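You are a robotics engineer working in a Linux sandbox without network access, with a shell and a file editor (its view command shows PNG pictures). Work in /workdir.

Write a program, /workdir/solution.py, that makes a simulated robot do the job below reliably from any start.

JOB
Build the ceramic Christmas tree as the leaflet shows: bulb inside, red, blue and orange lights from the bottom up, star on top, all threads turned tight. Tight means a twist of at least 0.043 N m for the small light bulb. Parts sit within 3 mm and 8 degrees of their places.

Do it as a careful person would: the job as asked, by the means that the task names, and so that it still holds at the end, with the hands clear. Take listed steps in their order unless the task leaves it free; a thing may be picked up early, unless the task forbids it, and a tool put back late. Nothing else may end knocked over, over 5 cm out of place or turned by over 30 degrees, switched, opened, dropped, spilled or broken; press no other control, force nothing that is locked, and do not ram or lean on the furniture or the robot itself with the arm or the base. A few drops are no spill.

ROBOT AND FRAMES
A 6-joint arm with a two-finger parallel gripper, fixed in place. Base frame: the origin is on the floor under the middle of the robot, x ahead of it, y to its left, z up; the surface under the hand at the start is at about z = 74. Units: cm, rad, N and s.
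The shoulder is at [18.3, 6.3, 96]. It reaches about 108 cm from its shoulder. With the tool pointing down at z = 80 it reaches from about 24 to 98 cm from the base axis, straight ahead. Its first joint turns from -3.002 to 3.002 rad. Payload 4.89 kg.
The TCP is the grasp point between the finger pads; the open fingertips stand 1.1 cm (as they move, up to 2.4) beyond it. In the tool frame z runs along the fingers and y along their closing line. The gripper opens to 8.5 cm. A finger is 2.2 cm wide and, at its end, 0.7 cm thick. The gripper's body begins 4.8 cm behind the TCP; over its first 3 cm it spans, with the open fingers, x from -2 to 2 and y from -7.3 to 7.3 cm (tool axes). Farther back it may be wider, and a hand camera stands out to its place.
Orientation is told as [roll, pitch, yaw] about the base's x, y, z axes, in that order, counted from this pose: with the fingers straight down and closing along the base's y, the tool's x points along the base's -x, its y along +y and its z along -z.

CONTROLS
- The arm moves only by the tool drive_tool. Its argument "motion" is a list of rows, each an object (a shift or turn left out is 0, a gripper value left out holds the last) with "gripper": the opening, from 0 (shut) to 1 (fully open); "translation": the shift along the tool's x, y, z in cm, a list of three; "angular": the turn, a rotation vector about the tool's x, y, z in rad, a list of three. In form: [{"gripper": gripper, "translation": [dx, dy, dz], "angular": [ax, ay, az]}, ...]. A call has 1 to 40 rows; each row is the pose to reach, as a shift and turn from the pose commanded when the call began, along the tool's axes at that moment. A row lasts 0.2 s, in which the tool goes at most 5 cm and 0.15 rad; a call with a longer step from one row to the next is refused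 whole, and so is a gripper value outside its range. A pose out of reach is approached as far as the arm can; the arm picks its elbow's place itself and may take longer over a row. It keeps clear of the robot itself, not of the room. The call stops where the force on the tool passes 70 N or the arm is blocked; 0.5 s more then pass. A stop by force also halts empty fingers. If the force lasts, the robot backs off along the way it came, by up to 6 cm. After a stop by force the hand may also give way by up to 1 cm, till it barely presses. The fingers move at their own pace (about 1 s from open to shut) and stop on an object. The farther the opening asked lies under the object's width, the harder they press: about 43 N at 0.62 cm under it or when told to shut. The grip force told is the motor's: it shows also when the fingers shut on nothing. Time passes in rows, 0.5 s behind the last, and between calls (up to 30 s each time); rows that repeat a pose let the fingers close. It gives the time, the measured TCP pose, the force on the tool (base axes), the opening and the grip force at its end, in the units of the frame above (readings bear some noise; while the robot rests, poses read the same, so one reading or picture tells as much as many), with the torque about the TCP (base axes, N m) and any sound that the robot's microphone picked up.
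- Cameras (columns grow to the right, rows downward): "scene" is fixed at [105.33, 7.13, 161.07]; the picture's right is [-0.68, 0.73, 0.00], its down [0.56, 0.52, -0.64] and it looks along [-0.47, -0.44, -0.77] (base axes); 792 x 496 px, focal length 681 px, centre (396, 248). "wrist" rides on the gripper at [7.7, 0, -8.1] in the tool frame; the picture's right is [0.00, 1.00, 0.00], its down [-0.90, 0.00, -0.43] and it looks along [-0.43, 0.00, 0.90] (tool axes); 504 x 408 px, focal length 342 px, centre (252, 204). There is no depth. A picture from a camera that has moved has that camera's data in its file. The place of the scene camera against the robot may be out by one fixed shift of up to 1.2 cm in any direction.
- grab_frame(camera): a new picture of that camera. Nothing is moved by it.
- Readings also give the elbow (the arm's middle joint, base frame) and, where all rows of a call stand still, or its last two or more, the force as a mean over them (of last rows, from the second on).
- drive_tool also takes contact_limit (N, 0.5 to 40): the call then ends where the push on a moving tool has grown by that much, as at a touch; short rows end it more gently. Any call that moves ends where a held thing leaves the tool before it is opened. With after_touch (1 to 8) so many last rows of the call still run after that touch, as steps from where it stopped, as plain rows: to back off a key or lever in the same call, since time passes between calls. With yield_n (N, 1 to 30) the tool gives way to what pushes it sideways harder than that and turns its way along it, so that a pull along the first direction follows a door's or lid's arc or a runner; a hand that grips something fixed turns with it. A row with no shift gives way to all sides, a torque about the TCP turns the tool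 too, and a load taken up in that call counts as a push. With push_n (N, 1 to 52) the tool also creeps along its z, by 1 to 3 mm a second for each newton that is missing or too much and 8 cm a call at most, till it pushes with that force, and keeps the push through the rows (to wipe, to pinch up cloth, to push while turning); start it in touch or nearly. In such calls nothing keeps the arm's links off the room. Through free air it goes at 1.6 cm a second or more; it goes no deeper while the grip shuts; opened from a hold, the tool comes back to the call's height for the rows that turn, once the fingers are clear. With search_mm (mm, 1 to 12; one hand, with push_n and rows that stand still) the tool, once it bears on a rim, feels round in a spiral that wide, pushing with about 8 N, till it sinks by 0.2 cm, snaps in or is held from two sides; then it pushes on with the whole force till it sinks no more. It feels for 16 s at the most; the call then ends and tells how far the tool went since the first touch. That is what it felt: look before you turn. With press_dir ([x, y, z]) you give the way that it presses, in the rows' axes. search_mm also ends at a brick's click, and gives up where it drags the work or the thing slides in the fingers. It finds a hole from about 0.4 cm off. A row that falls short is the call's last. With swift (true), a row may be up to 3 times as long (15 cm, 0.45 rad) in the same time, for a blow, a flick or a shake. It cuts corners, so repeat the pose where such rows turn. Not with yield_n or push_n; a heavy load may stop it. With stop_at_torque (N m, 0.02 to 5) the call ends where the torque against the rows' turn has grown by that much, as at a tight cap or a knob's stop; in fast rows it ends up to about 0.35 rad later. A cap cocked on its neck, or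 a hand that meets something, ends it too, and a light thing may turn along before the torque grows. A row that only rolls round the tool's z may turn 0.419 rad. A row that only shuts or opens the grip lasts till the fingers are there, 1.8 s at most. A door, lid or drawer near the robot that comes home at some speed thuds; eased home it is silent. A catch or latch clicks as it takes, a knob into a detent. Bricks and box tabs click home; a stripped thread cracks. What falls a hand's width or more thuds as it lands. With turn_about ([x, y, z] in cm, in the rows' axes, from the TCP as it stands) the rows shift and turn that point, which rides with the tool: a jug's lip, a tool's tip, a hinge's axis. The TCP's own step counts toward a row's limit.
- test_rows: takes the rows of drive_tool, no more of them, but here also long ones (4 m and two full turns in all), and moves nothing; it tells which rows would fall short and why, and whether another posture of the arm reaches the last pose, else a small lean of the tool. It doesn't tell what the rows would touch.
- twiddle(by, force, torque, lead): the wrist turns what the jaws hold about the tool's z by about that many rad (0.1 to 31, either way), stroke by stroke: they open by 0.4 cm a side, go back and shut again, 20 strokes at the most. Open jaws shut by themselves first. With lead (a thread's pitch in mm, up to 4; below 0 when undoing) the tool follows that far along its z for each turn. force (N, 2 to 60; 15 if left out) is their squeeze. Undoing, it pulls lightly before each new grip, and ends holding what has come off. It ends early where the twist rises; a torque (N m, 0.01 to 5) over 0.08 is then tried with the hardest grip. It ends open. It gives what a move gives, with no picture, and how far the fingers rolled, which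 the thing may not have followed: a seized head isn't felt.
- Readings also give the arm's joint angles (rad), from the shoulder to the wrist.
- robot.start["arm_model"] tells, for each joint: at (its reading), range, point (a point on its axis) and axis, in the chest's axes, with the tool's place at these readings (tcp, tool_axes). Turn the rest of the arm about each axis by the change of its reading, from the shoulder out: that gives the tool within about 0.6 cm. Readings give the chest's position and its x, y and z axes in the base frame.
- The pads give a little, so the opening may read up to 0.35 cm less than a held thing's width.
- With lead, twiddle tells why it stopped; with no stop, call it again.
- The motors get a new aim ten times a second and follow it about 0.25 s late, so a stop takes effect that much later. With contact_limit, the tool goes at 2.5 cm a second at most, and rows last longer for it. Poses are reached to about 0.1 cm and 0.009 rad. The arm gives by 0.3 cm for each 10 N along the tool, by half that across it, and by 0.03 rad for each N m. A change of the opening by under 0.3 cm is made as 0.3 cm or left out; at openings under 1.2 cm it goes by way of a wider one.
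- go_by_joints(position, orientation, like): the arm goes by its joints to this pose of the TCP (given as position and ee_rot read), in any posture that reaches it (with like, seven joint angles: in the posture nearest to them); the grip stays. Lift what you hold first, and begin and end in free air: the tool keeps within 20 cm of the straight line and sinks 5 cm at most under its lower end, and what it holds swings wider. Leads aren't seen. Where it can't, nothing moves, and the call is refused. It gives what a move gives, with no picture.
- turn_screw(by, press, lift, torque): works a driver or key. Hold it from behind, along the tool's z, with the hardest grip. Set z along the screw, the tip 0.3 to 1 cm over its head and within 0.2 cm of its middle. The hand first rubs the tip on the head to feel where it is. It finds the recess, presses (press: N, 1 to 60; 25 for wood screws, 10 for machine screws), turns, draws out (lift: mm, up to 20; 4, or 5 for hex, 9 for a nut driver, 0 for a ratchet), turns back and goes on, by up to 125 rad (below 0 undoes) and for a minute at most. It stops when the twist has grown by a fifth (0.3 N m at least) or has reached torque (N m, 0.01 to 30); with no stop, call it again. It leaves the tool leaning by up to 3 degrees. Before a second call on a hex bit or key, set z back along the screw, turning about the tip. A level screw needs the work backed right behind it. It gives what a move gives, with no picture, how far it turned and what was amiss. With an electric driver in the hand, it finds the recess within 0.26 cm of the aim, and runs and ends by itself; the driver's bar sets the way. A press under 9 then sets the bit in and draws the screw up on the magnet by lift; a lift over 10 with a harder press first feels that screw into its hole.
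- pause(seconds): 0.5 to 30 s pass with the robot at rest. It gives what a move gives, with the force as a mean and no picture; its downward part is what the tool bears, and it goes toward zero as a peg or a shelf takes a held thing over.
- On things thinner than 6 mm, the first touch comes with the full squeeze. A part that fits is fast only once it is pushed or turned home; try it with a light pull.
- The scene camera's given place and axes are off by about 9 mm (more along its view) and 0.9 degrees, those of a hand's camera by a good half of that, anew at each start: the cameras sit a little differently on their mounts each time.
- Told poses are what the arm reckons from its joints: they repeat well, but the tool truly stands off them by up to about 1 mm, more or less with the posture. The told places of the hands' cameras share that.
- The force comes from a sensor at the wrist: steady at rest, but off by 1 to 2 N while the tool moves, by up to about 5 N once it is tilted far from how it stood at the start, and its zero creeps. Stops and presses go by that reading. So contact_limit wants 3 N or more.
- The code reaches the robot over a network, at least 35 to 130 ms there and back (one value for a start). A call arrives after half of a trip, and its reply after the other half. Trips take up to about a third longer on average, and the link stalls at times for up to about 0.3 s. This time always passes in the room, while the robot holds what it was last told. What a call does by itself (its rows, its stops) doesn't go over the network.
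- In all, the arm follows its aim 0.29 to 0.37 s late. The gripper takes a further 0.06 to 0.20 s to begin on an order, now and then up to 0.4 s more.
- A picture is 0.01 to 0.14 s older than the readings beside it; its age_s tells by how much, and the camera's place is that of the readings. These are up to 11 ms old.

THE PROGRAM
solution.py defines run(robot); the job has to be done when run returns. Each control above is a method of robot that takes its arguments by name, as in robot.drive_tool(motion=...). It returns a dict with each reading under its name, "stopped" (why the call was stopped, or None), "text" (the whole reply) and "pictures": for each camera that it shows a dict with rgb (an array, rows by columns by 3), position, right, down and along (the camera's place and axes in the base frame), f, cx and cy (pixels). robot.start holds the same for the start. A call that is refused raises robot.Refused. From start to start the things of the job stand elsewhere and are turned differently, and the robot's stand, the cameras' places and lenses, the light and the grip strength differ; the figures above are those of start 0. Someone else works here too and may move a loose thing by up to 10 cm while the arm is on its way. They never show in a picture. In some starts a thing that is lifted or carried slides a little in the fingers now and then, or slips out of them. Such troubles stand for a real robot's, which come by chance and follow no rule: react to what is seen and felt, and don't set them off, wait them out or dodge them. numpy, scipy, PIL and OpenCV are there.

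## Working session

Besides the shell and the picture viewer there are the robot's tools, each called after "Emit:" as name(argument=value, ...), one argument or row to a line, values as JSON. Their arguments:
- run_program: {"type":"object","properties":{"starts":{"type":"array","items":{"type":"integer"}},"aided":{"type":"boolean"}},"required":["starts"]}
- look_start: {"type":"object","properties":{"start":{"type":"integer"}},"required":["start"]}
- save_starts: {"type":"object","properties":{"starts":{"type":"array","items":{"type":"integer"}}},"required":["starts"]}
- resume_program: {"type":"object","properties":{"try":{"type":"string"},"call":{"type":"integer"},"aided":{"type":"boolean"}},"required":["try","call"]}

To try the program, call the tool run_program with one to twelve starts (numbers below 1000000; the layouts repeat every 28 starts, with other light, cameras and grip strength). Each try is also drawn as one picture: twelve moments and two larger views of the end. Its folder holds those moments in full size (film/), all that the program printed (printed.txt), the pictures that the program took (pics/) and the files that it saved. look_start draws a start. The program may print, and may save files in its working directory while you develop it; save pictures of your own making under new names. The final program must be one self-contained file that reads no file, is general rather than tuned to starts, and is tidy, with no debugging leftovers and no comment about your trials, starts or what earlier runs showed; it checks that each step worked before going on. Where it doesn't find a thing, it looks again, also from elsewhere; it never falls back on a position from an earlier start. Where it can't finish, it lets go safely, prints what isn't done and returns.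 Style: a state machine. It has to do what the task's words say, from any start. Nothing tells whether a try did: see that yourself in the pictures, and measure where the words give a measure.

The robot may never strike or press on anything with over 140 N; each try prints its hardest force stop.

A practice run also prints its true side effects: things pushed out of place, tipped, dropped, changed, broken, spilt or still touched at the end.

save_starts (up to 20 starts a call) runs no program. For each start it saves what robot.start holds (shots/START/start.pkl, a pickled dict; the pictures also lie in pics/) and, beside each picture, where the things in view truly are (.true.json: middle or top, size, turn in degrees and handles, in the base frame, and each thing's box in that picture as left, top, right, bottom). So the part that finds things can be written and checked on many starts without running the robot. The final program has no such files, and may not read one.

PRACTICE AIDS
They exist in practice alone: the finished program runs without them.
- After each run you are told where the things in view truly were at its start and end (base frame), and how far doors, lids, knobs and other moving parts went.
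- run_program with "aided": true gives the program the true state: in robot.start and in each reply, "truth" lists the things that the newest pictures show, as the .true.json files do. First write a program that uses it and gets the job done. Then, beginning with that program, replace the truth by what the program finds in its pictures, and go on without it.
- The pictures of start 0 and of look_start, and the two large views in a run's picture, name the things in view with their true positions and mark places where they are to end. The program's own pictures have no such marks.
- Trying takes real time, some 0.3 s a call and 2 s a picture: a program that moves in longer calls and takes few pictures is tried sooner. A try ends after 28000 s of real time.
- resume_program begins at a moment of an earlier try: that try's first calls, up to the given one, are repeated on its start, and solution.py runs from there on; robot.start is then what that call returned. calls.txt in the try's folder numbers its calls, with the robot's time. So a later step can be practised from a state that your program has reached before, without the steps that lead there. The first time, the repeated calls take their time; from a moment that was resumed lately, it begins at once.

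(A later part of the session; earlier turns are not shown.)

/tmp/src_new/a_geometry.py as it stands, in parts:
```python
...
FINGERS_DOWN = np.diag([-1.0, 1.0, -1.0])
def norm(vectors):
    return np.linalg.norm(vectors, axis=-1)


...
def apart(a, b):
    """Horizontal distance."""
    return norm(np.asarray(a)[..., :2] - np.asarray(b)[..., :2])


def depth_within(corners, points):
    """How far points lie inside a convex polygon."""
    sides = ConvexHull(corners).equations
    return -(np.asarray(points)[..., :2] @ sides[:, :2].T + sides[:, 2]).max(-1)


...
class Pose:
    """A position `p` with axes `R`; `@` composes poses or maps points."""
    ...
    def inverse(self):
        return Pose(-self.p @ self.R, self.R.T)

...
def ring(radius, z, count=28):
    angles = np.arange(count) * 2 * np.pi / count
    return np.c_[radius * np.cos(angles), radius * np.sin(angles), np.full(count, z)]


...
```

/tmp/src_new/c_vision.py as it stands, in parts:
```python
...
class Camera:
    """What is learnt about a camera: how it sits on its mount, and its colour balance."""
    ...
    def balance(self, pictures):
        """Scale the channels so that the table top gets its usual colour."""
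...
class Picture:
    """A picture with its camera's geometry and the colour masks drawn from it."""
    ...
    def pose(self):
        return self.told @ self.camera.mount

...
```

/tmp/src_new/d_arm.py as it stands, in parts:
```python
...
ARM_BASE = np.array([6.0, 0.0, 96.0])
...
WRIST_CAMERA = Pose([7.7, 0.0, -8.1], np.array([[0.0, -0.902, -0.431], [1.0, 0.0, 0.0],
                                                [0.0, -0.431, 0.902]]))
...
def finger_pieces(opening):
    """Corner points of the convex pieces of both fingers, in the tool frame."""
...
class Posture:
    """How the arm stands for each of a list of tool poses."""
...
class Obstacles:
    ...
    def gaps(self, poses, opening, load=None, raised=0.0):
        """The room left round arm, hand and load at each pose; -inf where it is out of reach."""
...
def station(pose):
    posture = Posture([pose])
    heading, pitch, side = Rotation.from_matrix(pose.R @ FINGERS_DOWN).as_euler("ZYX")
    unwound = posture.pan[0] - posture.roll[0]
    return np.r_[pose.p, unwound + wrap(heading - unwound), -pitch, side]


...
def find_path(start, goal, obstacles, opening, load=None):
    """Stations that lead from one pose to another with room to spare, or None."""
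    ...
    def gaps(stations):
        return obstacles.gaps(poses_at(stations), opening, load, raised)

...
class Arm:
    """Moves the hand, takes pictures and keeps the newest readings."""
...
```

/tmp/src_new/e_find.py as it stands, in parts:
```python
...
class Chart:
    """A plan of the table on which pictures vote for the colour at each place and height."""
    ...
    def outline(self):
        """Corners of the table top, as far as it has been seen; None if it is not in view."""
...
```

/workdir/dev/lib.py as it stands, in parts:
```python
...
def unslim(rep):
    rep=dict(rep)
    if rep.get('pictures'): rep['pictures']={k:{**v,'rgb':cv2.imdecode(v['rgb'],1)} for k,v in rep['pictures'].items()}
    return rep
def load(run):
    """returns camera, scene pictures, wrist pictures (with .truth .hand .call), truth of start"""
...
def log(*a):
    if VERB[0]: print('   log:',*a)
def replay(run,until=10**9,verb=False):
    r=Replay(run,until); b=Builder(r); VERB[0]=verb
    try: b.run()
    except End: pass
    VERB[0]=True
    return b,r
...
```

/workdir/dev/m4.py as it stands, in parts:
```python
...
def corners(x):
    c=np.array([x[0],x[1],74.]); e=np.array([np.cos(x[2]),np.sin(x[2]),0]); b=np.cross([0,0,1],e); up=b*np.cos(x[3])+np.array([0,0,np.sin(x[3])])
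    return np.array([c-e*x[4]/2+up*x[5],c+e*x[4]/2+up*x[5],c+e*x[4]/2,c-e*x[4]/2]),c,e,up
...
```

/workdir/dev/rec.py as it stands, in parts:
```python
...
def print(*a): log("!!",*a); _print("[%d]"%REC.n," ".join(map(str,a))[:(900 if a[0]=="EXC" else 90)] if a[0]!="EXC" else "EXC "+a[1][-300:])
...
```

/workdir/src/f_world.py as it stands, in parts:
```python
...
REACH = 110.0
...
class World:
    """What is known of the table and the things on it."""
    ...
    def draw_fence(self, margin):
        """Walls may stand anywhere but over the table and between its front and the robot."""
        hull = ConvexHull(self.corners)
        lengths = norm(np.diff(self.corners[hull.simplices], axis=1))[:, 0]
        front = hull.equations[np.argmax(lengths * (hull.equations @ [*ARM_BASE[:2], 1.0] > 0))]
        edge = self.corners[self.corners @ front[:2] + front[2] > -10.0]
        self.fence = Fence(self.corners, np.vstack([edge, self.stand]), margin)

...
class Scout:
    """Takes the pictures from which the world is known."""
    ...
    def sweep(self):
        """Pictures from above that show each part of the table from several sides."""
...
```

View /tmp/a.png

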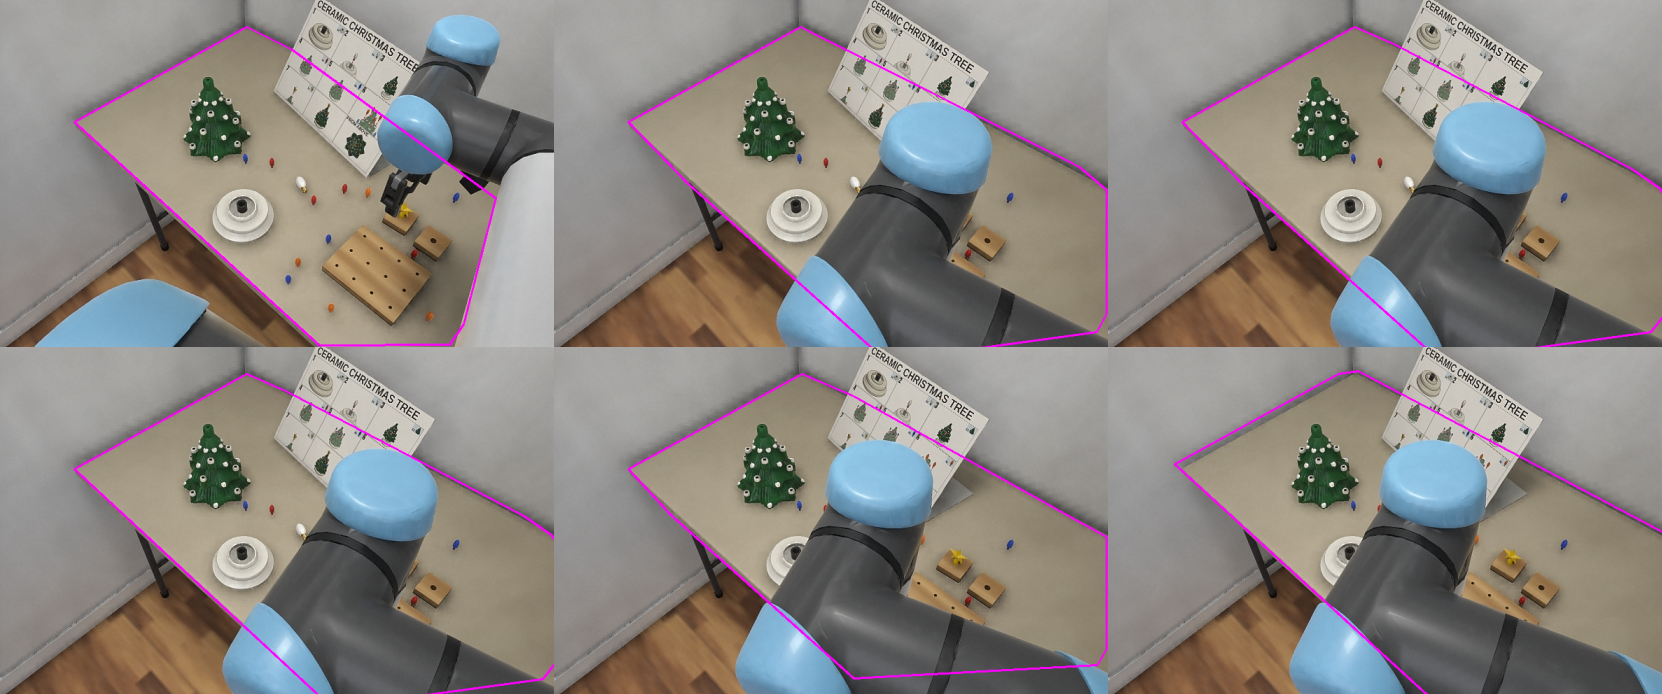

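```bash
cd /workdir/dev; sed -n 1,310p ../src/d_arm.py
```

```text
# ---------------------------------------------------------------------------------------------
# The room that the arm takes
# ---------------------------------------------------------------------------------------------

ARM_BASE = np.array([6.0, 0.0, 96.0])
UPPER_ARM, FOREARM = 42.5, 39.2
WRIST_SIDE, WRIST_BACK, HAND_LENGTH = 13.4, 10.0, 24.22
FULL_OPENING = 8.5
WRIST_CAMERA = Pose([7.7, 0.0, -8.1], np.array([[0.0, -0.902, -0.431], [1.0, 0.0, 0.0],
                                                [0.0, -0.431, 0.902]]))


def fingertip(opening):
    """How far the fingers stand out beyond the TCP."""
    return np.sqrt(5.7 ** 2 - (opening / 2 - 0.6) ** 2) - 3.3


def finger_pieces(opening):
    """Corner points of the convex pieces of both fingers, in the tool frame."""
    inner, tip = opening / 2, fingertip(opening)
    pad = [(inner, tip), (inner + 0.75, tip), (inner + 1.35, tip - 0.7), (inner, tip - 4.0),
           (inner + 1.35, tip - 4.0)]
    links = [(inner + 0.3, tip - 3.7), (inner + 3.5, tip - 4.0), (7.0, -6.0), (0.5, -6.0)]
    return [np.array([[x, side * y, z] for x in (-half, half) for y, z in piece])
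            for side in (-1, 1) for piece, half in ((pad, 1.1), (links, 1.95))]


@functools.lru_cache(maxsize=64)
def hand_balls(opening):
    """Spheres (x, y, z, radius) that cover the hand, in the tool frame."""
    inner, tip = opening / 2, fingertip(opening)
    knuckle, elbow = (inner + 2.6, tip - 4.9), (5.5 + 0.1 * opening, -6.2)
    finger = [((inner + 0.35, tip - 0.33), (inner + 0.35, tip - 3.4), 0.42, (-0.77, 0.0, 0.77)),
              ((inner + 0.85, tip - 1.2), (inner + 0.85, tip - 3.8), 0.6, (-0.58, 0.58)),
              ((inner + 1.2, tip - 4.6), knuckle, 1.15, (-1.1, 1.1)),
              (knuckle, elbow, 1.25, (-1.0, 1.0)),
              ((1.3, -6.0), (inner + 1.2, tip - 4.6), 1.15, (-1.1, 1.1)),
              ((1.2, -6.9), (4.8, -7.6), 2.4, (0.0,))]
    balls = [(x, side * y, z, radius) for start, end, radius, columns in finger
             for y, z in line(start, end, 1.3 * radius) for x in columns for side in (-1, 1)]
    balls += [(0.0, 0.0, z, 4.4) for z in (-11.2, -13.5)]
    balls += [(x, 0.0, z, 2.1) for x in (7.5, 9.0) for z in (-8.7, -10.2)] + [(5.2, 0, -12, 2.0)]
    balls += [(-4.2, y, z, 1.7) for y in (-0.9, 0.9) for z in (-8.9, -11.0)]
    return np.array(balls)


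class Posture:
    """How the arm stands for each of a list of tool poses."""

    LINK_RADIUS = 5.4

    def __init__(self, poses):
        self.p = np.array([pose.p for pose in poses])
        self.R = np.array([pose.R for pose in poses])
        axis = self.R[:, :, 2]
        wrist = self.p - HAND_LENGTH * axis
        distance = np.maximum(apart(wrist, ARM_BASE), WRIST_SIDE + 1.0)
        self.pan = bearing((wrist - ARM_BASE).T) - np.arcsin(WRIST_SIDE / distance)
        ahead = np.c_[np.cos(self.pan), np.sin(self.pan), np.zeros(len(poses))]
        left = np.cross(UP, ahead)
        back = unit(np.cross(left, axis))
        self.roll = -bearing(np.einsum("ni,nij->jn", back, self.R))
        corner = wrist + WRIST_BACK * back
        end = corner - WRIST_SIDE * left
        span = norm(end - ARM_BASE)
        rise = np.arctan2(end[:, 2] - ARM_BASE[2], np.sum((end - ARM_BASE) * ahead, 1)) + np.arccos(
            np.clip((UPPER_ARM ** 2 + span ** 2 - FOREARM ** 2) / (2 * UPPER_ARM * span), -1, 1))
        elbow = ARM_BASE + UPPER_ARM * (np.cos(rise)[:, None] * ahead + np.sin(rise)[:, None] * UP)
        self.links = np.stack([end + (elbow - end) * share for share in (0.15, 0.3, 0.45, 0.6)]
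                              + [corner - left * step for step in (0.0, 4.5, 9.0, 14.0)]
                              + [wrist + back * step for step in (5.0, 11.5)]
                              + [wrist + axis * step for step in (-1.5, 3.0, 7.0)], 1)
        # What is left, roughly in cm, before a joint limit or a singular posture is met.
        self.spare = np.min([UPPER_ARM + FOREARM - 0.6 - span, span - 22.0, distance - 24.0,
                             30.0 * (0.88 - np.abs(np.sum(axis * left, 1))),
                             15.0 * (2.95 - np.abs(self.roll))], 0)


class Fence:
    """The part of the floor plan in which no wall can stand: the table and a convex area."""

    CELL = 0.5
    CORNER = ARM_BASE[:2] - 160.0

    def __init__(self, table, area, margin):
        self.table = table
        plan = np.zeros((640, 640), np.uint8)
        for points in (table, area):
            paint_hull(plan, (points - self.CORNER) / self.CELL)
        inside, outside = (cv2.distanceTransform(part, cv2.DIST_L2, 5) for part in (plan, 1 - plan))
        self.depths = (inside - outside) * self.CELL - margin

    def depth(self, points):
        cells = np.clip((points[..., :2] - self.CORNER) / self.CELL + 0.5, 0, 639).astype(int)
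        return self.depths[cells[..., 1], cells[..., 0]]


class Obstacles:
    """Points on things, a level below which nothing may go, and a fence that keeps off walls."""

    FAR = 3.0

    def __init__(self, points, floor, fence):
        self.points, self.floor, self.fence = cKDTree(points), floor, fence

    def ball_gaps(self, centres, radii, raised=0.0):
        """The least gap for each row of spheres, up to FAR."""
        radii = np.broadcast_to(radii, centres.shape[1])
        gaps = np.minimum(centres[..., 2] - self.floor - raised, self.fence.depth(centres))
        for group in (radii < 1.5, radii >= 1.5):
            if group.any():
                gaps[:, group] = np.minimum(gaps[:, group], self.points.query(
                    centres[:, group], distance_upper_bound=radii[group].max() + self.FAR)[0])
        return np.minimum((gaps - radii).min(1), self.FAR)

    def gaps(self, poses, opening, load=None, raised=0.0):
        """The room left round arm, hand and load at each pose; -inf where it is out of reach."""
        posture, balls = Posture(poses), hand_balls(round(opening, 1))
        if load is not None:
            balls = np.vstack([balls, np.c_[load.pose @ load.kind.balls[:, :3],
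                                            load.kind.balls[:, 3]]])
        gaps, able = np.full(len(poses), -np.inf), posture.spare > 0
        if able.any():
            centres = posture.p[able, None] + balls[:, :3] @ posture.R[able].transpose(0, 2, 1)
            links = self.ball_gaps(posture.links[able], Posture.LINK_RADIUS, raised)
            gaps[able] = np.minimum(self.ball_gaps(centres, balls[:, 3], raised), links)
        return gaps

    def in_sight(self, eyes, targets, skip=1.5):
        """Whether each line of sight is free, up to `skip` before its target."""
        eyes, targets = np.broadcast_arrays(np.atleast_2d(eyes), np.atleast_2d(targets))
        steps = np.arange(skip, 30.0, 0.7)[:, None]
        spots = targets[:, None] + unit(eyes - targets)[:, None] * steps
        blocked = np.isfinite(self.points.query(spots, distance_upper_bound=0.55)[0])
        return ~(blocked & (steps[:, 0] < norm(eyes - targets)[:, None])).any(1)


# ---------------------------------------------------------------------------------------------
# Paths. A station is (x, y, z, heading, lean, side lean), the heading unwound as the wrist is.
# ---------------------------------------------------------------------------------------------

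def station(pose):
    posture = Posture([pose])
    heading, pitch, side = Rotation.from_matrix(pose.R @ FINGERS_DOWN).as_euler("ZYX")
    unwound = posture.pan[0] - posture.roll[0]
    return np.r_[pose.p, unwound + wrap(heading - unwound), -pitch, side]


def poses_at(stations):
    turns = Rotation.from_euler("ZYX", stations[:, 3:] * [1.0, -1.0, 1.0]).as_matrix()
    return [Pose(place, turn @ FINGERS_DOWN) for place, turn in zip(stations[:, :3], turns)]


def effort(a, b):
    """About how far the parts of the hand move between stations."""
    return norm((a - b) * [1.0, 1.0, 1.0, 9.0, 20.0, 20.0])


def detour_stations(start, goal, table, keep_lean):
    """Stations over both ends and round the middle of a way."""
    stations = []
    for end in (start, goal):
        inward = np.r_[unit((ARM_BASE - end[:3]) * [1.0, 1.0, 0.0]), 0.0, 0.0, 0.0]
        back = np.r_[-poses_at(end[None])[0].axis, 0.0, 0.0, 0.0]
        stations += [end + back * step for step in (4.0, 10.0)]
        stations += [end + np.eye(6)[2] * rise + inward * rise * slope
                     for rise in (2.5, 5.0, 9.0, 14.0, 20.0, 28.0) for slope in (0.0, 0.5)]
    spread = np.random.default_rng(0)
    for _ in range(110):
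        middle = start + (goal - start) * spread.uniform()
        middle[:2] += spread.normal(0.0, 11.0, 2)
        middle[2] = max(middle[2], table + spread.uniform(8.0, 36.0))
        if not keep_lean:
            middle[3] = start[3] + (goal[3] - start[3]) * spread.uniform()
            middle[4:] *= spread.integers(2)
        stations.append(middle)
    return np.array(stations)


def find_path(start, goal, obstacles, opening, load=None):
    """Stations that lead from one pose to another with room to spare, or None."""
    ends = np.array([station(start), station(goal)])
    keep_lean = load is not None and load.kind in (TREE, FOOT)

    def gaps(stations):
        return obstacles.gaps(poses_at(stations), opening, load, raised)

    def roomy(stations, margin):
        """Near a tight end less room is asked for."""
        away = effort(stations[:, None], ends)
        needed = np.minimum(at_ends + 0.5 * away, 0.85 * np.maximum(at_ends, 0) + 0.1 * away) - 0.1
        return (gaps(stations) >= np.minimum(needed.min(1), margin)) | (away[:, 0] < 1.5)

    bare = Obstacles(ARM_BASE[None], obstacles.floor, obstacles.fence)
    raised = np.clip(bare.gaps([start, goal], opening, load).min() - 0.5, 0.0, 2.5)
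    at_ends = gaps(ends)
    if not np.isfinite(at_ends[1]):
        return None
    at_ends[0] = at_ends[0] if np.isfinite(at_ends[0]) else 0.5
    detours = detour_stations(*ends, obstacles.floor, keep_lean)
    for margin in (2.0, 0.7):
        nodes = np.vstack([ends, detours[roomy(detours, margin)]])
        costs, passed = effort(nodes[:, None], nodes) + 6.0, set()
        if load is not None:    # what slips out should land on the table
            brink = np.clip(8.0 - depth_within(obstacles.fence.table, nodes[:, :3]), 0.0, 12.0)
            costs += 3.0 * (brink[:, None] + brink)
        for _ in range(300):
            lengths, towards = dijkstra(costs, indices=1, return_predecessors=True)
            if not np.isfinite(lengths[0]):
                break
            way = [0]
            while way[-1] != 1:
                way.append(towards[way[-1]])
            for a, b in zip(way, way[1:]):
                count = int(effort(nodes[a], nodes[b]) / 1.2) + 2
                if (a, b) not in passed and not roomy(np.linspace(nodes[a], nodes[b], count),
                                                      margin).all():
                    costs[a, b] = costs[b, a] = np.inf
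                    break
                passed.add((a, b))
            else:
                return nodes[way]
    return None


# ---------------------------------------------------------------------------------------------
# The arm
# ---------------------------------------------------------------------------------------------

class Arm:
    """Moves the hand, takes pictures and keeps the newest readings."""

    def __init__(self, robot):
        self.robot = robot
        self.camera, self.scene_camera = Camera(), Camera()
        self.load = None        # the Thing in the fingers, its pose in the tool frame
        self.aim = None         # the tool axes last commanded
        self.note(robot.start)

    def note(self, reply):
        turn = Rotation.from_euler("xyz", reply["ee_rot"]).as_matrix()
        self.pose = Pose(reply["position"], turn @ FINGERS_DOWN)
        self.opening = float(np.clip(reply["opening"], 0.0, FULL_OPENING))
        self.grip_force = reply["grip_force"]
        if self.aim is None or norm(rotation_vector(self.aim.T @ self.pose.R)) > 0.012:
            self.aim = self.pose.R
        return reply

    def follow(self, stations, pace, touch=None):
        """Go straight from station to station, `pace` cm a row. True if ended by a touch."""
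        poses = []
        for a, b in zip(stations, stations[1:]):
            count = int(max(norm((b - a)[:3]) / pace,
                            np.abs(b - a)[3:].sum() / min(0.135, 0.05 * pace))) + 1
            poses += poses_at(np.linspace(a, b, count + 1)[1:])
            poses += poses[-1:]
        poses += poses[-1:]
        origin = Pose(self.pose.p, self.aim)
        options = {} if touch is None else {"contact_limit": touch}
        while poses:
            rows, turn = [], np.zeros(3)
            while poses and len(rows) < 40 and norm(turn) < 2.8:
                last = poses.pop(0)
                step = origin.inverse() @ last
                turn = rotation_vector(step.R)
                rows.append({"translation": step.p.tolist(), "angular": turn.tolist()})
            origin, self.aim = last, last.R
            stop = self.note(self.robot.drive_tool(motion=rows, **options))["stopped"]
            if stop and touch is not None and "as was asked" in stop:
                return True
            if stop:
                raise Setback("the arm stopped: " + stop)
        return False

    def move(self, goal, pace=1.5, touch=None):
        return self.follow([station(Pose(self.pose.p, self.aim)), station(goal)], pace, touch)

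    def shift(self, offset, pace=1.5, touch=None):
        return self.move(Pose(self.pose.p + offset, self.aim), pace, touch=touch)

    def travel(self, goal, obstacles, opening=None):
        if not self.try_travel(goal, obstacles, opening):
            raise Setback("no free way for the arm")

    def try_travel(self, goal, obstacles, opening=None):
        """Go to a pose by a way that keeps clear of everything; False if there is none."""
        if opening is not None and opening < self.opening - 0.3:
            self.grip(opening)
        path = find_path(self.pose, goal, obstacles, self.opening, self.load)
        if path is None:
            return False
        heavy = self.load is not None and self.load.kind in (TREE, FOOT)
        self.follow(path, 1.8 if heavy else 4.4 if self.load is None else 3.5)
        if opening is not None and opening > self.opening + 0.3:
            self.grip(opening)
        return True

    def grip(self, opening):
        self.note(self.robot.drive_tool(motion=[{"gripper": opening / FULL_OPENING}] * 2))

    def picture(self):
        data = self.robot.grab_frame(camera="wrist")["pictures"]["wrist"]
        fingers = [self.pose @ piece for piece in finger_pieces(self.opening)]
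        return Picture(data, self.camera, fingers)

    def scene_picture(self):
        data = self.robot.grab_frame(camera="scene")["pictures"]["scene"]
        return Picture(data, self.scene_camera)
```

```bash
cd /workdir/dev; cat > t5.py <<'E'
from lib import *
import sys
run=sys.argv[1]
ot=Arm.try_travel
def tt(self,pose,obs,op=None):
    g=obs.gaps([self.pose,pose],8.5)
    r=ot(self,pose,obs,op)
    print('try',self.robot.n,pose.p,station(pose)[3:],g,r)
    return r
Arm.try_travel=tt
od=World.draw_fence
def df(self,m):
    od(self,m); print('fence',m,self.corners.tolist())
World.draw_fence=df
b,r=replay(run,int(sys.argv[2]))
print(b.world.board.pose.p)
E
python t5.py 041_start106 28; python t5.py 040_start130 29
```

```text
fence 4.0 [[119.25, -34.0], [29.75, -33.5], [11.75, -50.5], [11.75, -56.0], [20.75, -89.5], [98.25, -102.0], [119.25, -101.5]]
fence 4.0 [[119.25, -34.0], [29.75, -33.5], [11.75, -50.5], [11.75, -56.0], [20.75, -89.5], [98.25, -102.0], [119.25, -101.5]]
try 4 [ 58.55 -34.76 113.46] [-1.62  0.11  0.  ] [-4.25  3.  ] True
fence 4.0 [[119.25, -34.0], [89.25, -32.5], [26.25, -33.0], [-0.25, -65.0], [-0.25, -70.0], [11.75, -101.5], [19.75, -104.5], [119.25, -101.5]]
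try 6 [ 67.28 -50.61 114.69] [-1.89  0.22  0.  ] [3. 3.] True
fence 4.0 [[119.25, -34.0], [89.25, -32.5], [26.25, -33.0], [-0.25, -65.0], [-3.25, -90.0], [12.25, -102.0], [19.75, -103.5], [101.25, -103.0], [119.25, -101.5]]
try 8 [ 66.44 -54.2  112.22] [ 0.77 -0.26  0.  ] [3. 3.] True
fence 4.0 [[119.25, -34.0], [26.25, -33.0], [-0.25, -65.0], [-3.25, -90.0], [12.25, -102.0], [19.75, -103.5], [101.25, -103.0], [119.25, -101.5]]
fence 1.0 [[119.25, -34.0], [26.25, -33.0], [-0.25, -65.0], [-3.25, -90.0], [12.25, -102.0], [19.75, -103.5], [101.25, -103.0], [119.25, -101.5]]
try 10 [ 75.3  -53.48 107.42] [-0.31  0.28 -0.  ] [3. 3.] True
try 13 [ 80.21 -54.6  111.61] [-3.52 -0.42  0.  ] [3. 3.] True
try 15 [ 50.61 -57.97  99.77] [-3.39  0.5   0.  ] [3. 3.] True
try 17 [ 50.1  -52.77  95.51] [-3.13  0.59  0.  ] [3. 3.] True
try 19 [ 46.24 -47.29  94.18] [-2.78  0.56  0.  ] [3.   2.69] True
try 21 [ 43.52 -41.23  98.57] [-2.38  0.46  0.  ] [2.69 2.59] True
try 23 [ 43.52 -41.23  98.57] [-2.38  0.46  0.  ] [2.59 2.59] True
try 25 [ 42.55 -40.47  97.24] [-2.3   0.49  0.  ] [2.59 3.  ] True
try 27 [ 35.74 -36.15  96.42] [-1.83  0.53  0.  ] [3. 3.] True
survey: the holes of the board do not fit the pictures
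[ 31.25 -53.    74.  ]
fence 4.0 [[134.75, -30.5], [28.25, -29.5], [5.75, -73.0], [5.75, -85.0], [17.25, -99.0], [134.25, -100.0]]
fence 4.0 [[134.75, -30.5], [28.25, -29.5], [5.75, -73.0], [5.75, -85.0], [17.25, -99.0], [134.25, -100.0]]
try 4 [ 72.92 -44.35 112.45] [-1.94 -0.08  0.  ] [-4.25  3.  ] True
fence 4.0 [[134.75, -30.5], [72.75, -28.5], [28.25, -29.5], [5.75, -73.0], [5.75, -85.0], [17.25, -99.0], [134.75, -100.0]]
try 7 [ 69.79 -50.33 113.97] [ 1.02 -0.28  0.  ] [3. 3.] True
fence 4.0 [[134.75, -30.5], [28.25, -29.5], [5.75, -73.0], [5.75, -85.0], [17.25, -99.0], [134.75, -100.0]]
try 9 [ 73.15 -32.25 109.84] [-1.11  0.04 -0.  ] [3. 3.] True
fence 4.0 [[134.75, -30.5], [110.25, -28.0], [28.25, -29.5], [5.75, -73.0], [5.75, -85.0], [17.25, -99.0], [134.75, -100.0]]
fence 1.0 [[134.75, -30.5], [110.25, -28.0], [28.25, -29.5], [5.75, -73.0], [5.75, -85.0], [17.25, -99.0], [134.75, -100.0]]
try 11 [ 83.41 -42.55 109.29] [-0.88  0.36  0.  ] [3. 3.] True
try 13 [ 72.3  -58.12 111.43] [0.17 0.44 0.  ] [3.   2.39] True
try 16 [ 60.21 -43.42  99.35] [-2.85  0.49  0.  ] [2.39 3.  ] True
try 18 [ 54.69 -53.18  94.19] [-3.45  0.5   0.  ] [3. 3.] True
try 20 [ 53.08 -55.43  95.6 ] [-3.66  0.43  0.  ] [3.   2.69] True
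try 22 [ 51.02 -56.62  90.84] [-3.83  0.57  0.  ] [2.69 3.  ] True
try 24 [ 52.69 -48.76  89.58] [-3.12  0.59  0.  ] [3.   2.29] True
try 26 [ 50.04 -33.65  95.95] [-2.07  0.54  0.  ] [2.29 3.  ] True
try 28 [ 42.91 -28.48  98.06] [-1.63  0.55  0.  ] [3. 3.] True
survey: the holes of the board do not fit the pictures
[ 41.75 -49.    74.  ]
```

```bash
cd /workdir/dev; cat > t6.py <<'E'
from lib import *
import sys,os
def front_of(corners):
    hull = ConvexHull(corners)
    lengths = norm(np.diff(corners[hull.simplices], axis=1))[:, 0]
    return hull.equations[np.argmax(lengths * (hull.equations @ [*ARM_BASE[:2], 1.0] > 0))]
def sq(corners):
    front=front_of(corners)
    along = corners @ [-front[1], front[0]]
    ends = corners[[along.argmin(), along.argmax()]]
    return ends - np.outer(ends @ front[:2] + front[2], front[:2])
seen=set()
runs=sorted(os.listdir('/workdir/runs'),reverse=True)
todo=[]
for run in runs:
    st=int(run.split('start')[1])
    if st in seen or not os.path.exists(f'/workdir/runs/{run}/log.pkl') or int(run[:3])<18 or 33<int(run[:3])<40: continue
    seen.add(st); todo.append(run)
for run in todo[int(sys.argv[1])::2]:
    L=pickle.load(open(f'/workdir/runs/{run}/log.pkl','rb'))[:75]
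    cam,sc=Camera(),Camera(); S,W=[],[]
    for n,(name,kw,rep) in enumerate(L):
        if 'position' in rep: pose=Pose(rep['position'],Rotation.from_euler('xyz',rep['ee_rot']).as_matrix()@FINGERS_DOWN); op=float(np.clip(rep['opening'],0,8.5))
        if name=='grab_frame':
            rep=unslim(rep)
            if 'scene' in rep['pictures']: S.append(Picture(rep['pictures']['scene'],sc))
            elif pose.p[2]>106: W.append(Picture(rep['pictures']['wrist'],cam,[pose@p for p in finger_pieces(op)]))
    if not S or len(W)<3: continue
    sc.balance(S[:1]); cam.balance(W[:8])
    everywhere = ARM_BASE[:2] + 1.25 * REACH * np.array([[-0.5, -1.0], [1.0, 1.0]])
    full=Chart(S[1:2]+W,74.0,everywhere).outline()
    whole = cv2.boxPoints(cv2.minAreaRect(np.float32(full))).astype(float)
    out=[]
    for pics in (S[:1],S[1:2]+W[:1],S[1:2]+W[:2],S[1:2]+W[:3],S[1:2]+W):
        c=Chart(pics,74.0,everywhere).outline(); e=sq(c); e=e[np.argsort(apart(e,ARM_BASE))]
        out.append('%5.1f/%5.1f %5.1f'%(-depth_within(c,e)[0],*(-depth_within(whole,e))))
    print(run[:12].ljust(12),np.round(sorted(cv2.minAreaRect(np.float32(full))[1])),' | '.join(out),flush=True)
E
python t6.py 0 > /tmp/o1.txt 2>&1 & python t6.py 1 > /tmp/o2.txt 2>&1; wait; cat /tmp/o1.txt /tmp/o2.txt
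```

```text
041_start177 [ 70. 128.]   0.7/  0.7   0.8 |   0.7/  0.7   0.8 |   0.7/  0.7   0.8 |   1.0/  1.0   0.8 |   3.4/  1.4   1.6
041_start156 [ 68. 123.]   4.4/ -0.4  -1.7 |   1.7/ -0.1  -1.7 |   2.3/  0.8  -2.0 |   2.4/  0.9  -0.5 |   1.9/  0.0   0.0
041_start106 [ 70. 127.]  12.4/ -0.4  -1.0 |  20.5/ -0.2   0.7 |  22.9/ -0.2   0.7 |  22.4/  0.3  -1.0 |   0.0/  0.0   0.3
040_start130 [ 69. 126.]  19.7/ -0.4   2.9 |  20.1/  1.8   5.0 |  19.7/ -0.4   3.4 |  20.7/  1.0   2.7 |   0.0/  0.0   0.6
033_start114 [ 67. 125.]   9.0/  0.6   2.0 |   3.5/  0.0   1.8 |   3.5/  0.0   1.8 |   4.1/  0.1   1.8 |   4.2/  0.1   0.2
027_start38  [ 71. 130.]   0.6/  0.6  -0.5 |   2.1/ -0.0  -1.2 |   2.1/ -0.0  -1.2 |   2.0/  0.0  -0.5 |   0.0/  0.0   0.0
027_start36  [ 70. 128.]   1.4/  1.4   4.1 |   2.5/  2.5   6.5 |   1.4/  1.4   4.1 |   0.0/  0.0   1.0 |   0.0/  0.0   0.0
027_start34  [ 70. 129.]   2.4/ -0.1   1.0 |   2.4/ -0.1   1.0 |   2.4/ -0.1   1.0 |   3.2/  0.4   1.0 |   0.2/  0.0   0.3
027_start32  [ 68. 127.]   3.6/  7.1   8.3 |   3.6/  7.1   8.3 |   0.4/  3.9   2.7 |   0.4/  3.9   2.7 |   1.5/  0.0   0.0
027_start30  [ 72. 130.]   0.9/  0.0  -3.0 |   1.1/ -0.5  -3.0 |   1.1/ -0.5  -3.0 |   2.1/ -0.2  -0.1 |   1.1/  0.0   0.8
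027_start28  [ 70. 127.]   0.2/  0.5   1.6 |   0.0/  0.3   1.7 |   0.0/  0.3   1.7 |   1.3/  1.1   1.8 |   1.0/  0.3   0.0
026_start16  [ 70. 128.]  16.6/  0.1  -0.5 |   5.9/  0.5  -0.5 |   5.9/  0.5  -0.5 |   6.1/  0.0   0.0 |   0.7/  0.7   1.2
025_start24  [ 70. 127.]   0.0/ -0.5   0.9 |   2.0/  0.5   0.9 |   1.5/  0.0  -0.5 |   1.5/  0.0  -0.5 |   0.3/  0.3   0.0
025_start21  [ 68. 128.]   3.5/  3.6   5.9 |   1.9/  0.9  -1.7 |   1.9/  0.9  -1.7 |   3.5/  3.6   5.9 |   1.3/  0.3   1.1
025_start18  [ 69. 126.]  10.4/ -1.4   5.0 |  11.6/ 10.5   0.9 |  10.4/  0.6   3.3 |  10.5/  0.7   3.6 |   0.0/  0.0   0.0
025_start13  [ 69. 127.]   2.2/  3.2   0.9 |   2.2/  3.2   0.9 |   0.0/  1.0   1.7 |   0.0/  1.0   0.3 |   1.0/  0.0   0.0
022_start6   [ 71. 127.]   1.0/  0.8   0.2 |   3.2/  1.2   1.0 |   3.4/  1.4   1.0 |   2.2/  0.9   0.1 |   0.2/ -0.0  -0.0
022_start10  [ 71. 129.]   0.0/ -1.0  -1.4 |   5.0/  0.2  -1.4 |   4.5/ -0.3  -1.4 |   4.5/ -0.3  -1.4 |   1.8/  0.3   0.0
020_start7   [ 69. 126.]  13.0/  0.5   0.5 |  26.9/ 26.9  -4.3 |  16.9/ 16.4  12.5 |  23.7/ 19.0  12.5 |   0.0/  0.0   0.3
020_start11  [ 68. 125.]   0.4/  0.5   3.3 |  16.9/  0.8  -4.9 |  24.8/  0.0  -2.1 |  24.8/ -0.2  -0.8 |   0.1/  0.0   0.0
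019_start4   [ 74. 127.]  24.5/ -2.7  -0.0 |  24.5/ -2.7  -0.0 |  24.5/ -2.7  -0.0 |  25.0/ -2.8  -0.0 |   2.6/  2.6  -0.0
019_start23  [ 71. 128.]   1.0/  1.0   2.0 |   8.7/ -0.2  -0.5 |   2.4/ -0.0  -0.5 |   2.4/ -0.1  -1.3 |   0.7/  0.2   0.0
018_start5   [ 69. 128.]   0.5/  0.0   1.5 |  16.3/ 15.9   7.6 |  20.4/ 17.9  15.4 |  13.5/  1.1   0.5 |   0.0/  0.0   0.3
018_start12  [ 68. 126.]  10.0/  1.0  -0.1 |  11.6/ 11.7  -1.0 |  16.4/  0.8  -0.7 |  16.1/  0.4  -0.1 |   0.5/  0.3   0.0
041_start161 [ 71. 131.]   0.3/ -2.6   1.2 |   2.5/ -0.6   0.3 |   2.5/ -0.6   0.3 |   2.9/ -1.2   0.8 |   3.1/  0.8   0.2
041_start125 [ 68. 126.]   1.3/  2.9   5.1 |   0.9/  3.0   3.0 |   0.9/  3.0   3.0 |   4.4/  7.1   4.1 |   0.0/  0.0   0.0
041_start100 [ 69. 128.]   2.0/  0.5   0.3 |   2.9/  0.5  -0.0 |   2.8/  0.7   0.2 |   2.8/  0.7   0.3 |   0.0/  0.0   0.0
033_start132 [ 69. 127.]  15.5/  1.6   1.2 |   1.3/  1.5   1.1 |   1.3/  1.5   1.1 |   1.3/  1.5   1.1 |   0.4/  0.0   0.5
032_start105 [ 71. 129.]   0.6/  0.0  -0.2 |   0.6/  0.0  -0.2 |   0.6/  0.0  -0.2 |   3.3/  0.1  -0.2 |   0.7/  0.0   0.0
027_start37  [ 70. 127.]   0.0/  1.5   3.1 |   0.0/  1.5   3.1 |   0.0/  1.5   3.1 |   0.0/  1.5   3.1 |   0.0/  0.0   0.0
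027_start35  [ 70. 127.]   5.5/  2.8  -0.6 |   5.7/  3.1  -0.1 |   5.7/  3.1  -0.1 |   5.7/  3.1  -0.1 |   0.0/  0.0   0.0
027_start33  [ 70. 127.]   0.0/ -0.5   0.6 |  -0.0/ -0.5   0.7 |   1.2/ -0.6   0.7 |   4.2/  0.7   0.7 |   1.6/  0.1   0.1
027_start31  [ 70. 126.]   0.5/  1.6   0.1 |   0.7/  1.2  -0.1 |   0.7/  1.2  -0.1 |   1.3/  1.8  -0.0 |   1.0/  0.0   0.0
027_start29  [ 71. 129.]   1.5/  0.2   0.9 |   1.5/  0.2   0.9 |   1.5/  0.2   0.9 |   1.5/  0.2   0.9 |   1.3/  0.0   0.0
027_start27  [ 69. 128.]  12.4/ 12.0   0.6 |   3.3/  3.0   0.8 |   3.3/  3.0   0.8 |   3.3/  3.0   0.8 |   1.0/ -0.0   0.0
025_start26  [ 71. 129.]   4.8/ -0.1  -0.5 |  19.8/  0.5  -0.5 |  16.4/  0.6  -0.5 |  16.1/  0.6  -0.5 |   0.0/ -0.0  -0.0
025_start22  [ 70. 130.]   0.0/  2.0   0.0 |   0.0/  1.5   0.0 |   2.7/  1.5   0.0 |   2.7/  1.5   0.0 |   0.3/  0.3   0.0
025_start19  [ 69. 126.]  16.6/ -0.3   0.3 |  17.5/  0.2   0.8 |  17.5/  0.2   0.8 |  17.5/  0.2   1.5 |   1.8/  1.3   2.0
025_start15  [ 69. 126.]   1.2/  1.4  -0.2 |   1.7/  1.9  -0.2 |   1.7/  1.9  -0.2 |   1.7/  1.9  -0.2 |   0.3/ -0.0   0.0
024_start20  [ 72. 132.]  11.7/  0.2   0.7 |  11.7/  0.2   0.7 |  13.9/  0.3   0.7 |  13.9/  0.3   0.7 |   2.3/  1.5   1.0
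022_start14  [ 70. 128.]   1.4/ -0.8   1.5 |   1.4/ -0.8   1.5 |   1.4/ -0.8   1.5 |   2.0/ -0.3   1.5 |   1.5/  0.2   0.0
022_start1   [ 70. 129.]   0.0/  1.1   1.3 |   0.6/  1.1   1.3 |   0.6/  1.1   1.3 |   0.6/  1.1   1.3 |   0.5/  0.5   0.0
020_start9   [ 69. 128.]  18.2/  1.4   4.3 |   8.0/ -0.8   0.3 |  13.4/  0.0   0.0 |  13.1/  0.1  -0.2 |   0.0/  0.0   0.5
020_start3   [ 70. 128.]   0.2/  2.2   1.4 |   0.2/ -0.4  -0.5 |   0.3/ -0.4  -0.4 |   0.4/ -0.4  -0.1 |   0.7/  0.2   0.0
019_start8   [ 69. 128.]  25.8/ -0.4   0.6 |  11.0/ -5.5  26.4 |  19.1/ 12.3  25.0 |  19.1/ 12.3  25.0 |   0.2/ -0.0   0.0
019_start25  [ 70. 129.]   1.7/  2.2  -0.5 |   8.5/ -0.1  -0.4 |  17.9/ -0.4   0.2 |  12.1/ -0.4   0.0 |   0.3/  0.0   0.0
019_start17  [ 69. 128.]   3.5/  3.5   0.0 |   7.8/  0.5   0.8 |   8.7/  0.5   0.8 |   4.2/  1.1   0.8 |   0.7/  0.0  -0.0
018_start2   [ 68. 126.]   0.2/  1.0   2.2 |  12.1/  0.0   0.0 |  10.6/  0.7  -0.1 |  10.6/  0.7  -0.2 |   0.0/  0.0   0.5
```

```bash
cd /workdir/dev; cat > t7.py <<'E'
from lib import *
import sys,os
seen=set(); out={}
for run in sorted(os.listdir('/workdir/runs'),reverse=True):
    st=int(run.split('start')[1])
    if st in seen or not os.path.exists(f'/workdir/runs/{run}/log.pkl') or int(run[:3])<18 or 33<int(run[:3])<40: continue
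    seen.add(st)
    L=pickle.load(open(f'/workdir/runs/{run}/log.pkl','rb'))[:75]
    cam,sc=Camera(),Camera(); S,W=[],[]; P0=None
    for n,(name,kw,rep) in enumerate(L):
        if 'position' in rep: pose=Pose(rep['position'],Rotation.from_euler('xyz',rep['ee_rot']).as_matrix()@FINGERS_DOWN); op=float(np.clip(rep['opening'],0,8.5))
        if name=='grab_frame':
            rep=unslim(rep)
            if 'scene' in rep['pictures']:
                S.append(Picture(rep['pictures']['scene'],sc))
                if len(S)==2: P0=pose
            elif pose.p[2]>106: W.append(Picture(rep['pictures']['wrist'],cam,[pose@p for p in finger_pieces(op)]))
    if P0 is None or len(W)<3: continue
    sc.balance(S[:1]); cam.balance(W[:8])
    ev = ARM_BASE[:2] + 1.25 * REACH * np.array([[-0.5, -1.0], [1.0, 1.0]])
    full=Chart(S[1:2]+W,74.0,ev).outline()
    out[run]=dict(first=Chart(S[:1],74.0,ev).outline(),second=Chart(S[1:2],74.0,ev).outline(),whole=cv2.boxPoints(cv2.minAreaRect(np.float32(full))).astype(float),p=P0.p,R=P0.R)
pickle.dump(out,open('/workdir/tmp/outlines.pkl','wb'))
E
python t7.py; cat > t8.py <<'E'
from lib import *
import lib,sys
D=pickle.load(open('/workdir/tmp/outlines.pkl','rb'))
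class FP: pass
class FC:
    def balance(s,p): pass
class FA:
    camera=FC()
    def scene_picture(s): return None
    def try_travel(s,pose,obs,op):
        if find_path(s.pose,pose,obs,8.5) is None: return False
        s.pose=pose; return True
    def picture(s):
        p=FP(); p.pose=s.pose@WRIST_CAMERA; return p
res=[]
for k,(run,d) in enumerate(D.items()):
  if k%2!=int(sys.argv[1]): continue
  row=[]
  for seed in (1,2):
    w=World(); a=FA(); a.pose=Pose(d['p'],d['R']); w.corners=d['first']
    parts = np.vstack([a.pose.p, Posture([a.pose]).links[0]])
    w.stand = np.vstack([w.stand, *(parts[:, None] + ring(8.0, 0.0, 8))[..., :2]]); w.draw_fence(4.0)
    g=np.stack(np.meshgrid(*map(np.arange,d['whole'].min(0),d['whole'].max(0),(1.5,1.5)),[74.0]),-1).reshape(-1,3); g=g[depth_within(d['whole'],g)>0]
    def tt(pics):
        pts=[d['second']]
        for p in pics[1:]:
            l=p.pose.inverse()@g; u,v=l[:,0]/l[:,2],l[:,1]/l[:,2]
            pts.append(g[(l[:,2]>3)&(abs(u)<.7)&(v>-.56)&((v<.12)|((abs(u)<.28)&(v<.56)))][:,:2])
        w.corners=cv2.approxPolyDP(cv2.convexHull(np.float32(np.vstack(pts))),1.0,True)[:,0].astype(float); w.draw_fence(4.0)
    w.trace_table=tt
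    s=Scout(a,w); s.chance=np.random.default_rng(seed)
    pics=s.sweep()[1]
    near=g[apart(g,ARM_BASE)<REACH]
    row.append((len(pics),round(float(-depth_within(w.corners,near).min()))))
  print(run,row,flush=True)
E
(python t8.py 0 > /tmp/o1.txt 2>&1 & python t8.py 1 > /tmp/o2.txt 2>&1; wait); cat /tmp/o1.txt /tmp/o2.txt | paste - - -
```

```text
041_start177 [(10, 1), (8, 1)]	041_start156 [(10, 0), (9, 0)]	041_start106 [(3, 23), (2, 23)]
040_start130 [(3, 19), (3, 19)]	033_start114 [(6, 0), (0, 8)]	027_start38 [(11, 6), (11, 0)]
027_start36 [(12, 0), (11, 0)]	027_start34 [(7, 1), (9, 0)]	027_start32 [(12, 1), (12, 0)]
027_start30 [(12, 3), (14, 0)]	027_start28 [(11, 0), (10, 0)]	026_start16 [(4, 14), (5, 16)]
025_start24 [(9, 7), (9, 0)]	025_start21 [(13, 0), (13, 0)]	025_start18 [(10, 0), (6, 8)]
025_start13 [(13, 0), (12, 0)]	022_start6 [(10, 0), (10, 1)]	022_start10 [(11, 4), (10, 9)]
019_start4 [(11, 0), (12, 0)]	041_start161 [(1, 5), (11, 10)]	041_start125 [(12, 0), (11, 0)]
041_start100 [(9, 5), (9, 0)]	033_start132 [(13, 0), (11, 0)]	032_start105 [(11, 0), (11, 2)]
027_start37 [(11, 0), (11, 0)]	027_start35 [(12, 1), (11, 0)]	027_start33 [(9, 3), (11, 0)]
027_start31 [(11, 2), (11, 5)]	027_start29 [(10, 0), (11, 0)]	027_start27 [(10, 0), (11, 1)]
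025_start26 [(11, 0), (9, 0)]	025_start22 [(10, 1), (12, 1)]	025_start19 [(10, 14), (13, 2)]
025_start15 [(8, 2), (7, 0)]	024_start20 [(6, 13), (6, 13)]	022_start14 [(12, 0), (13, 0)]
022_start1 [(10, 1), (9, 9)]		
```

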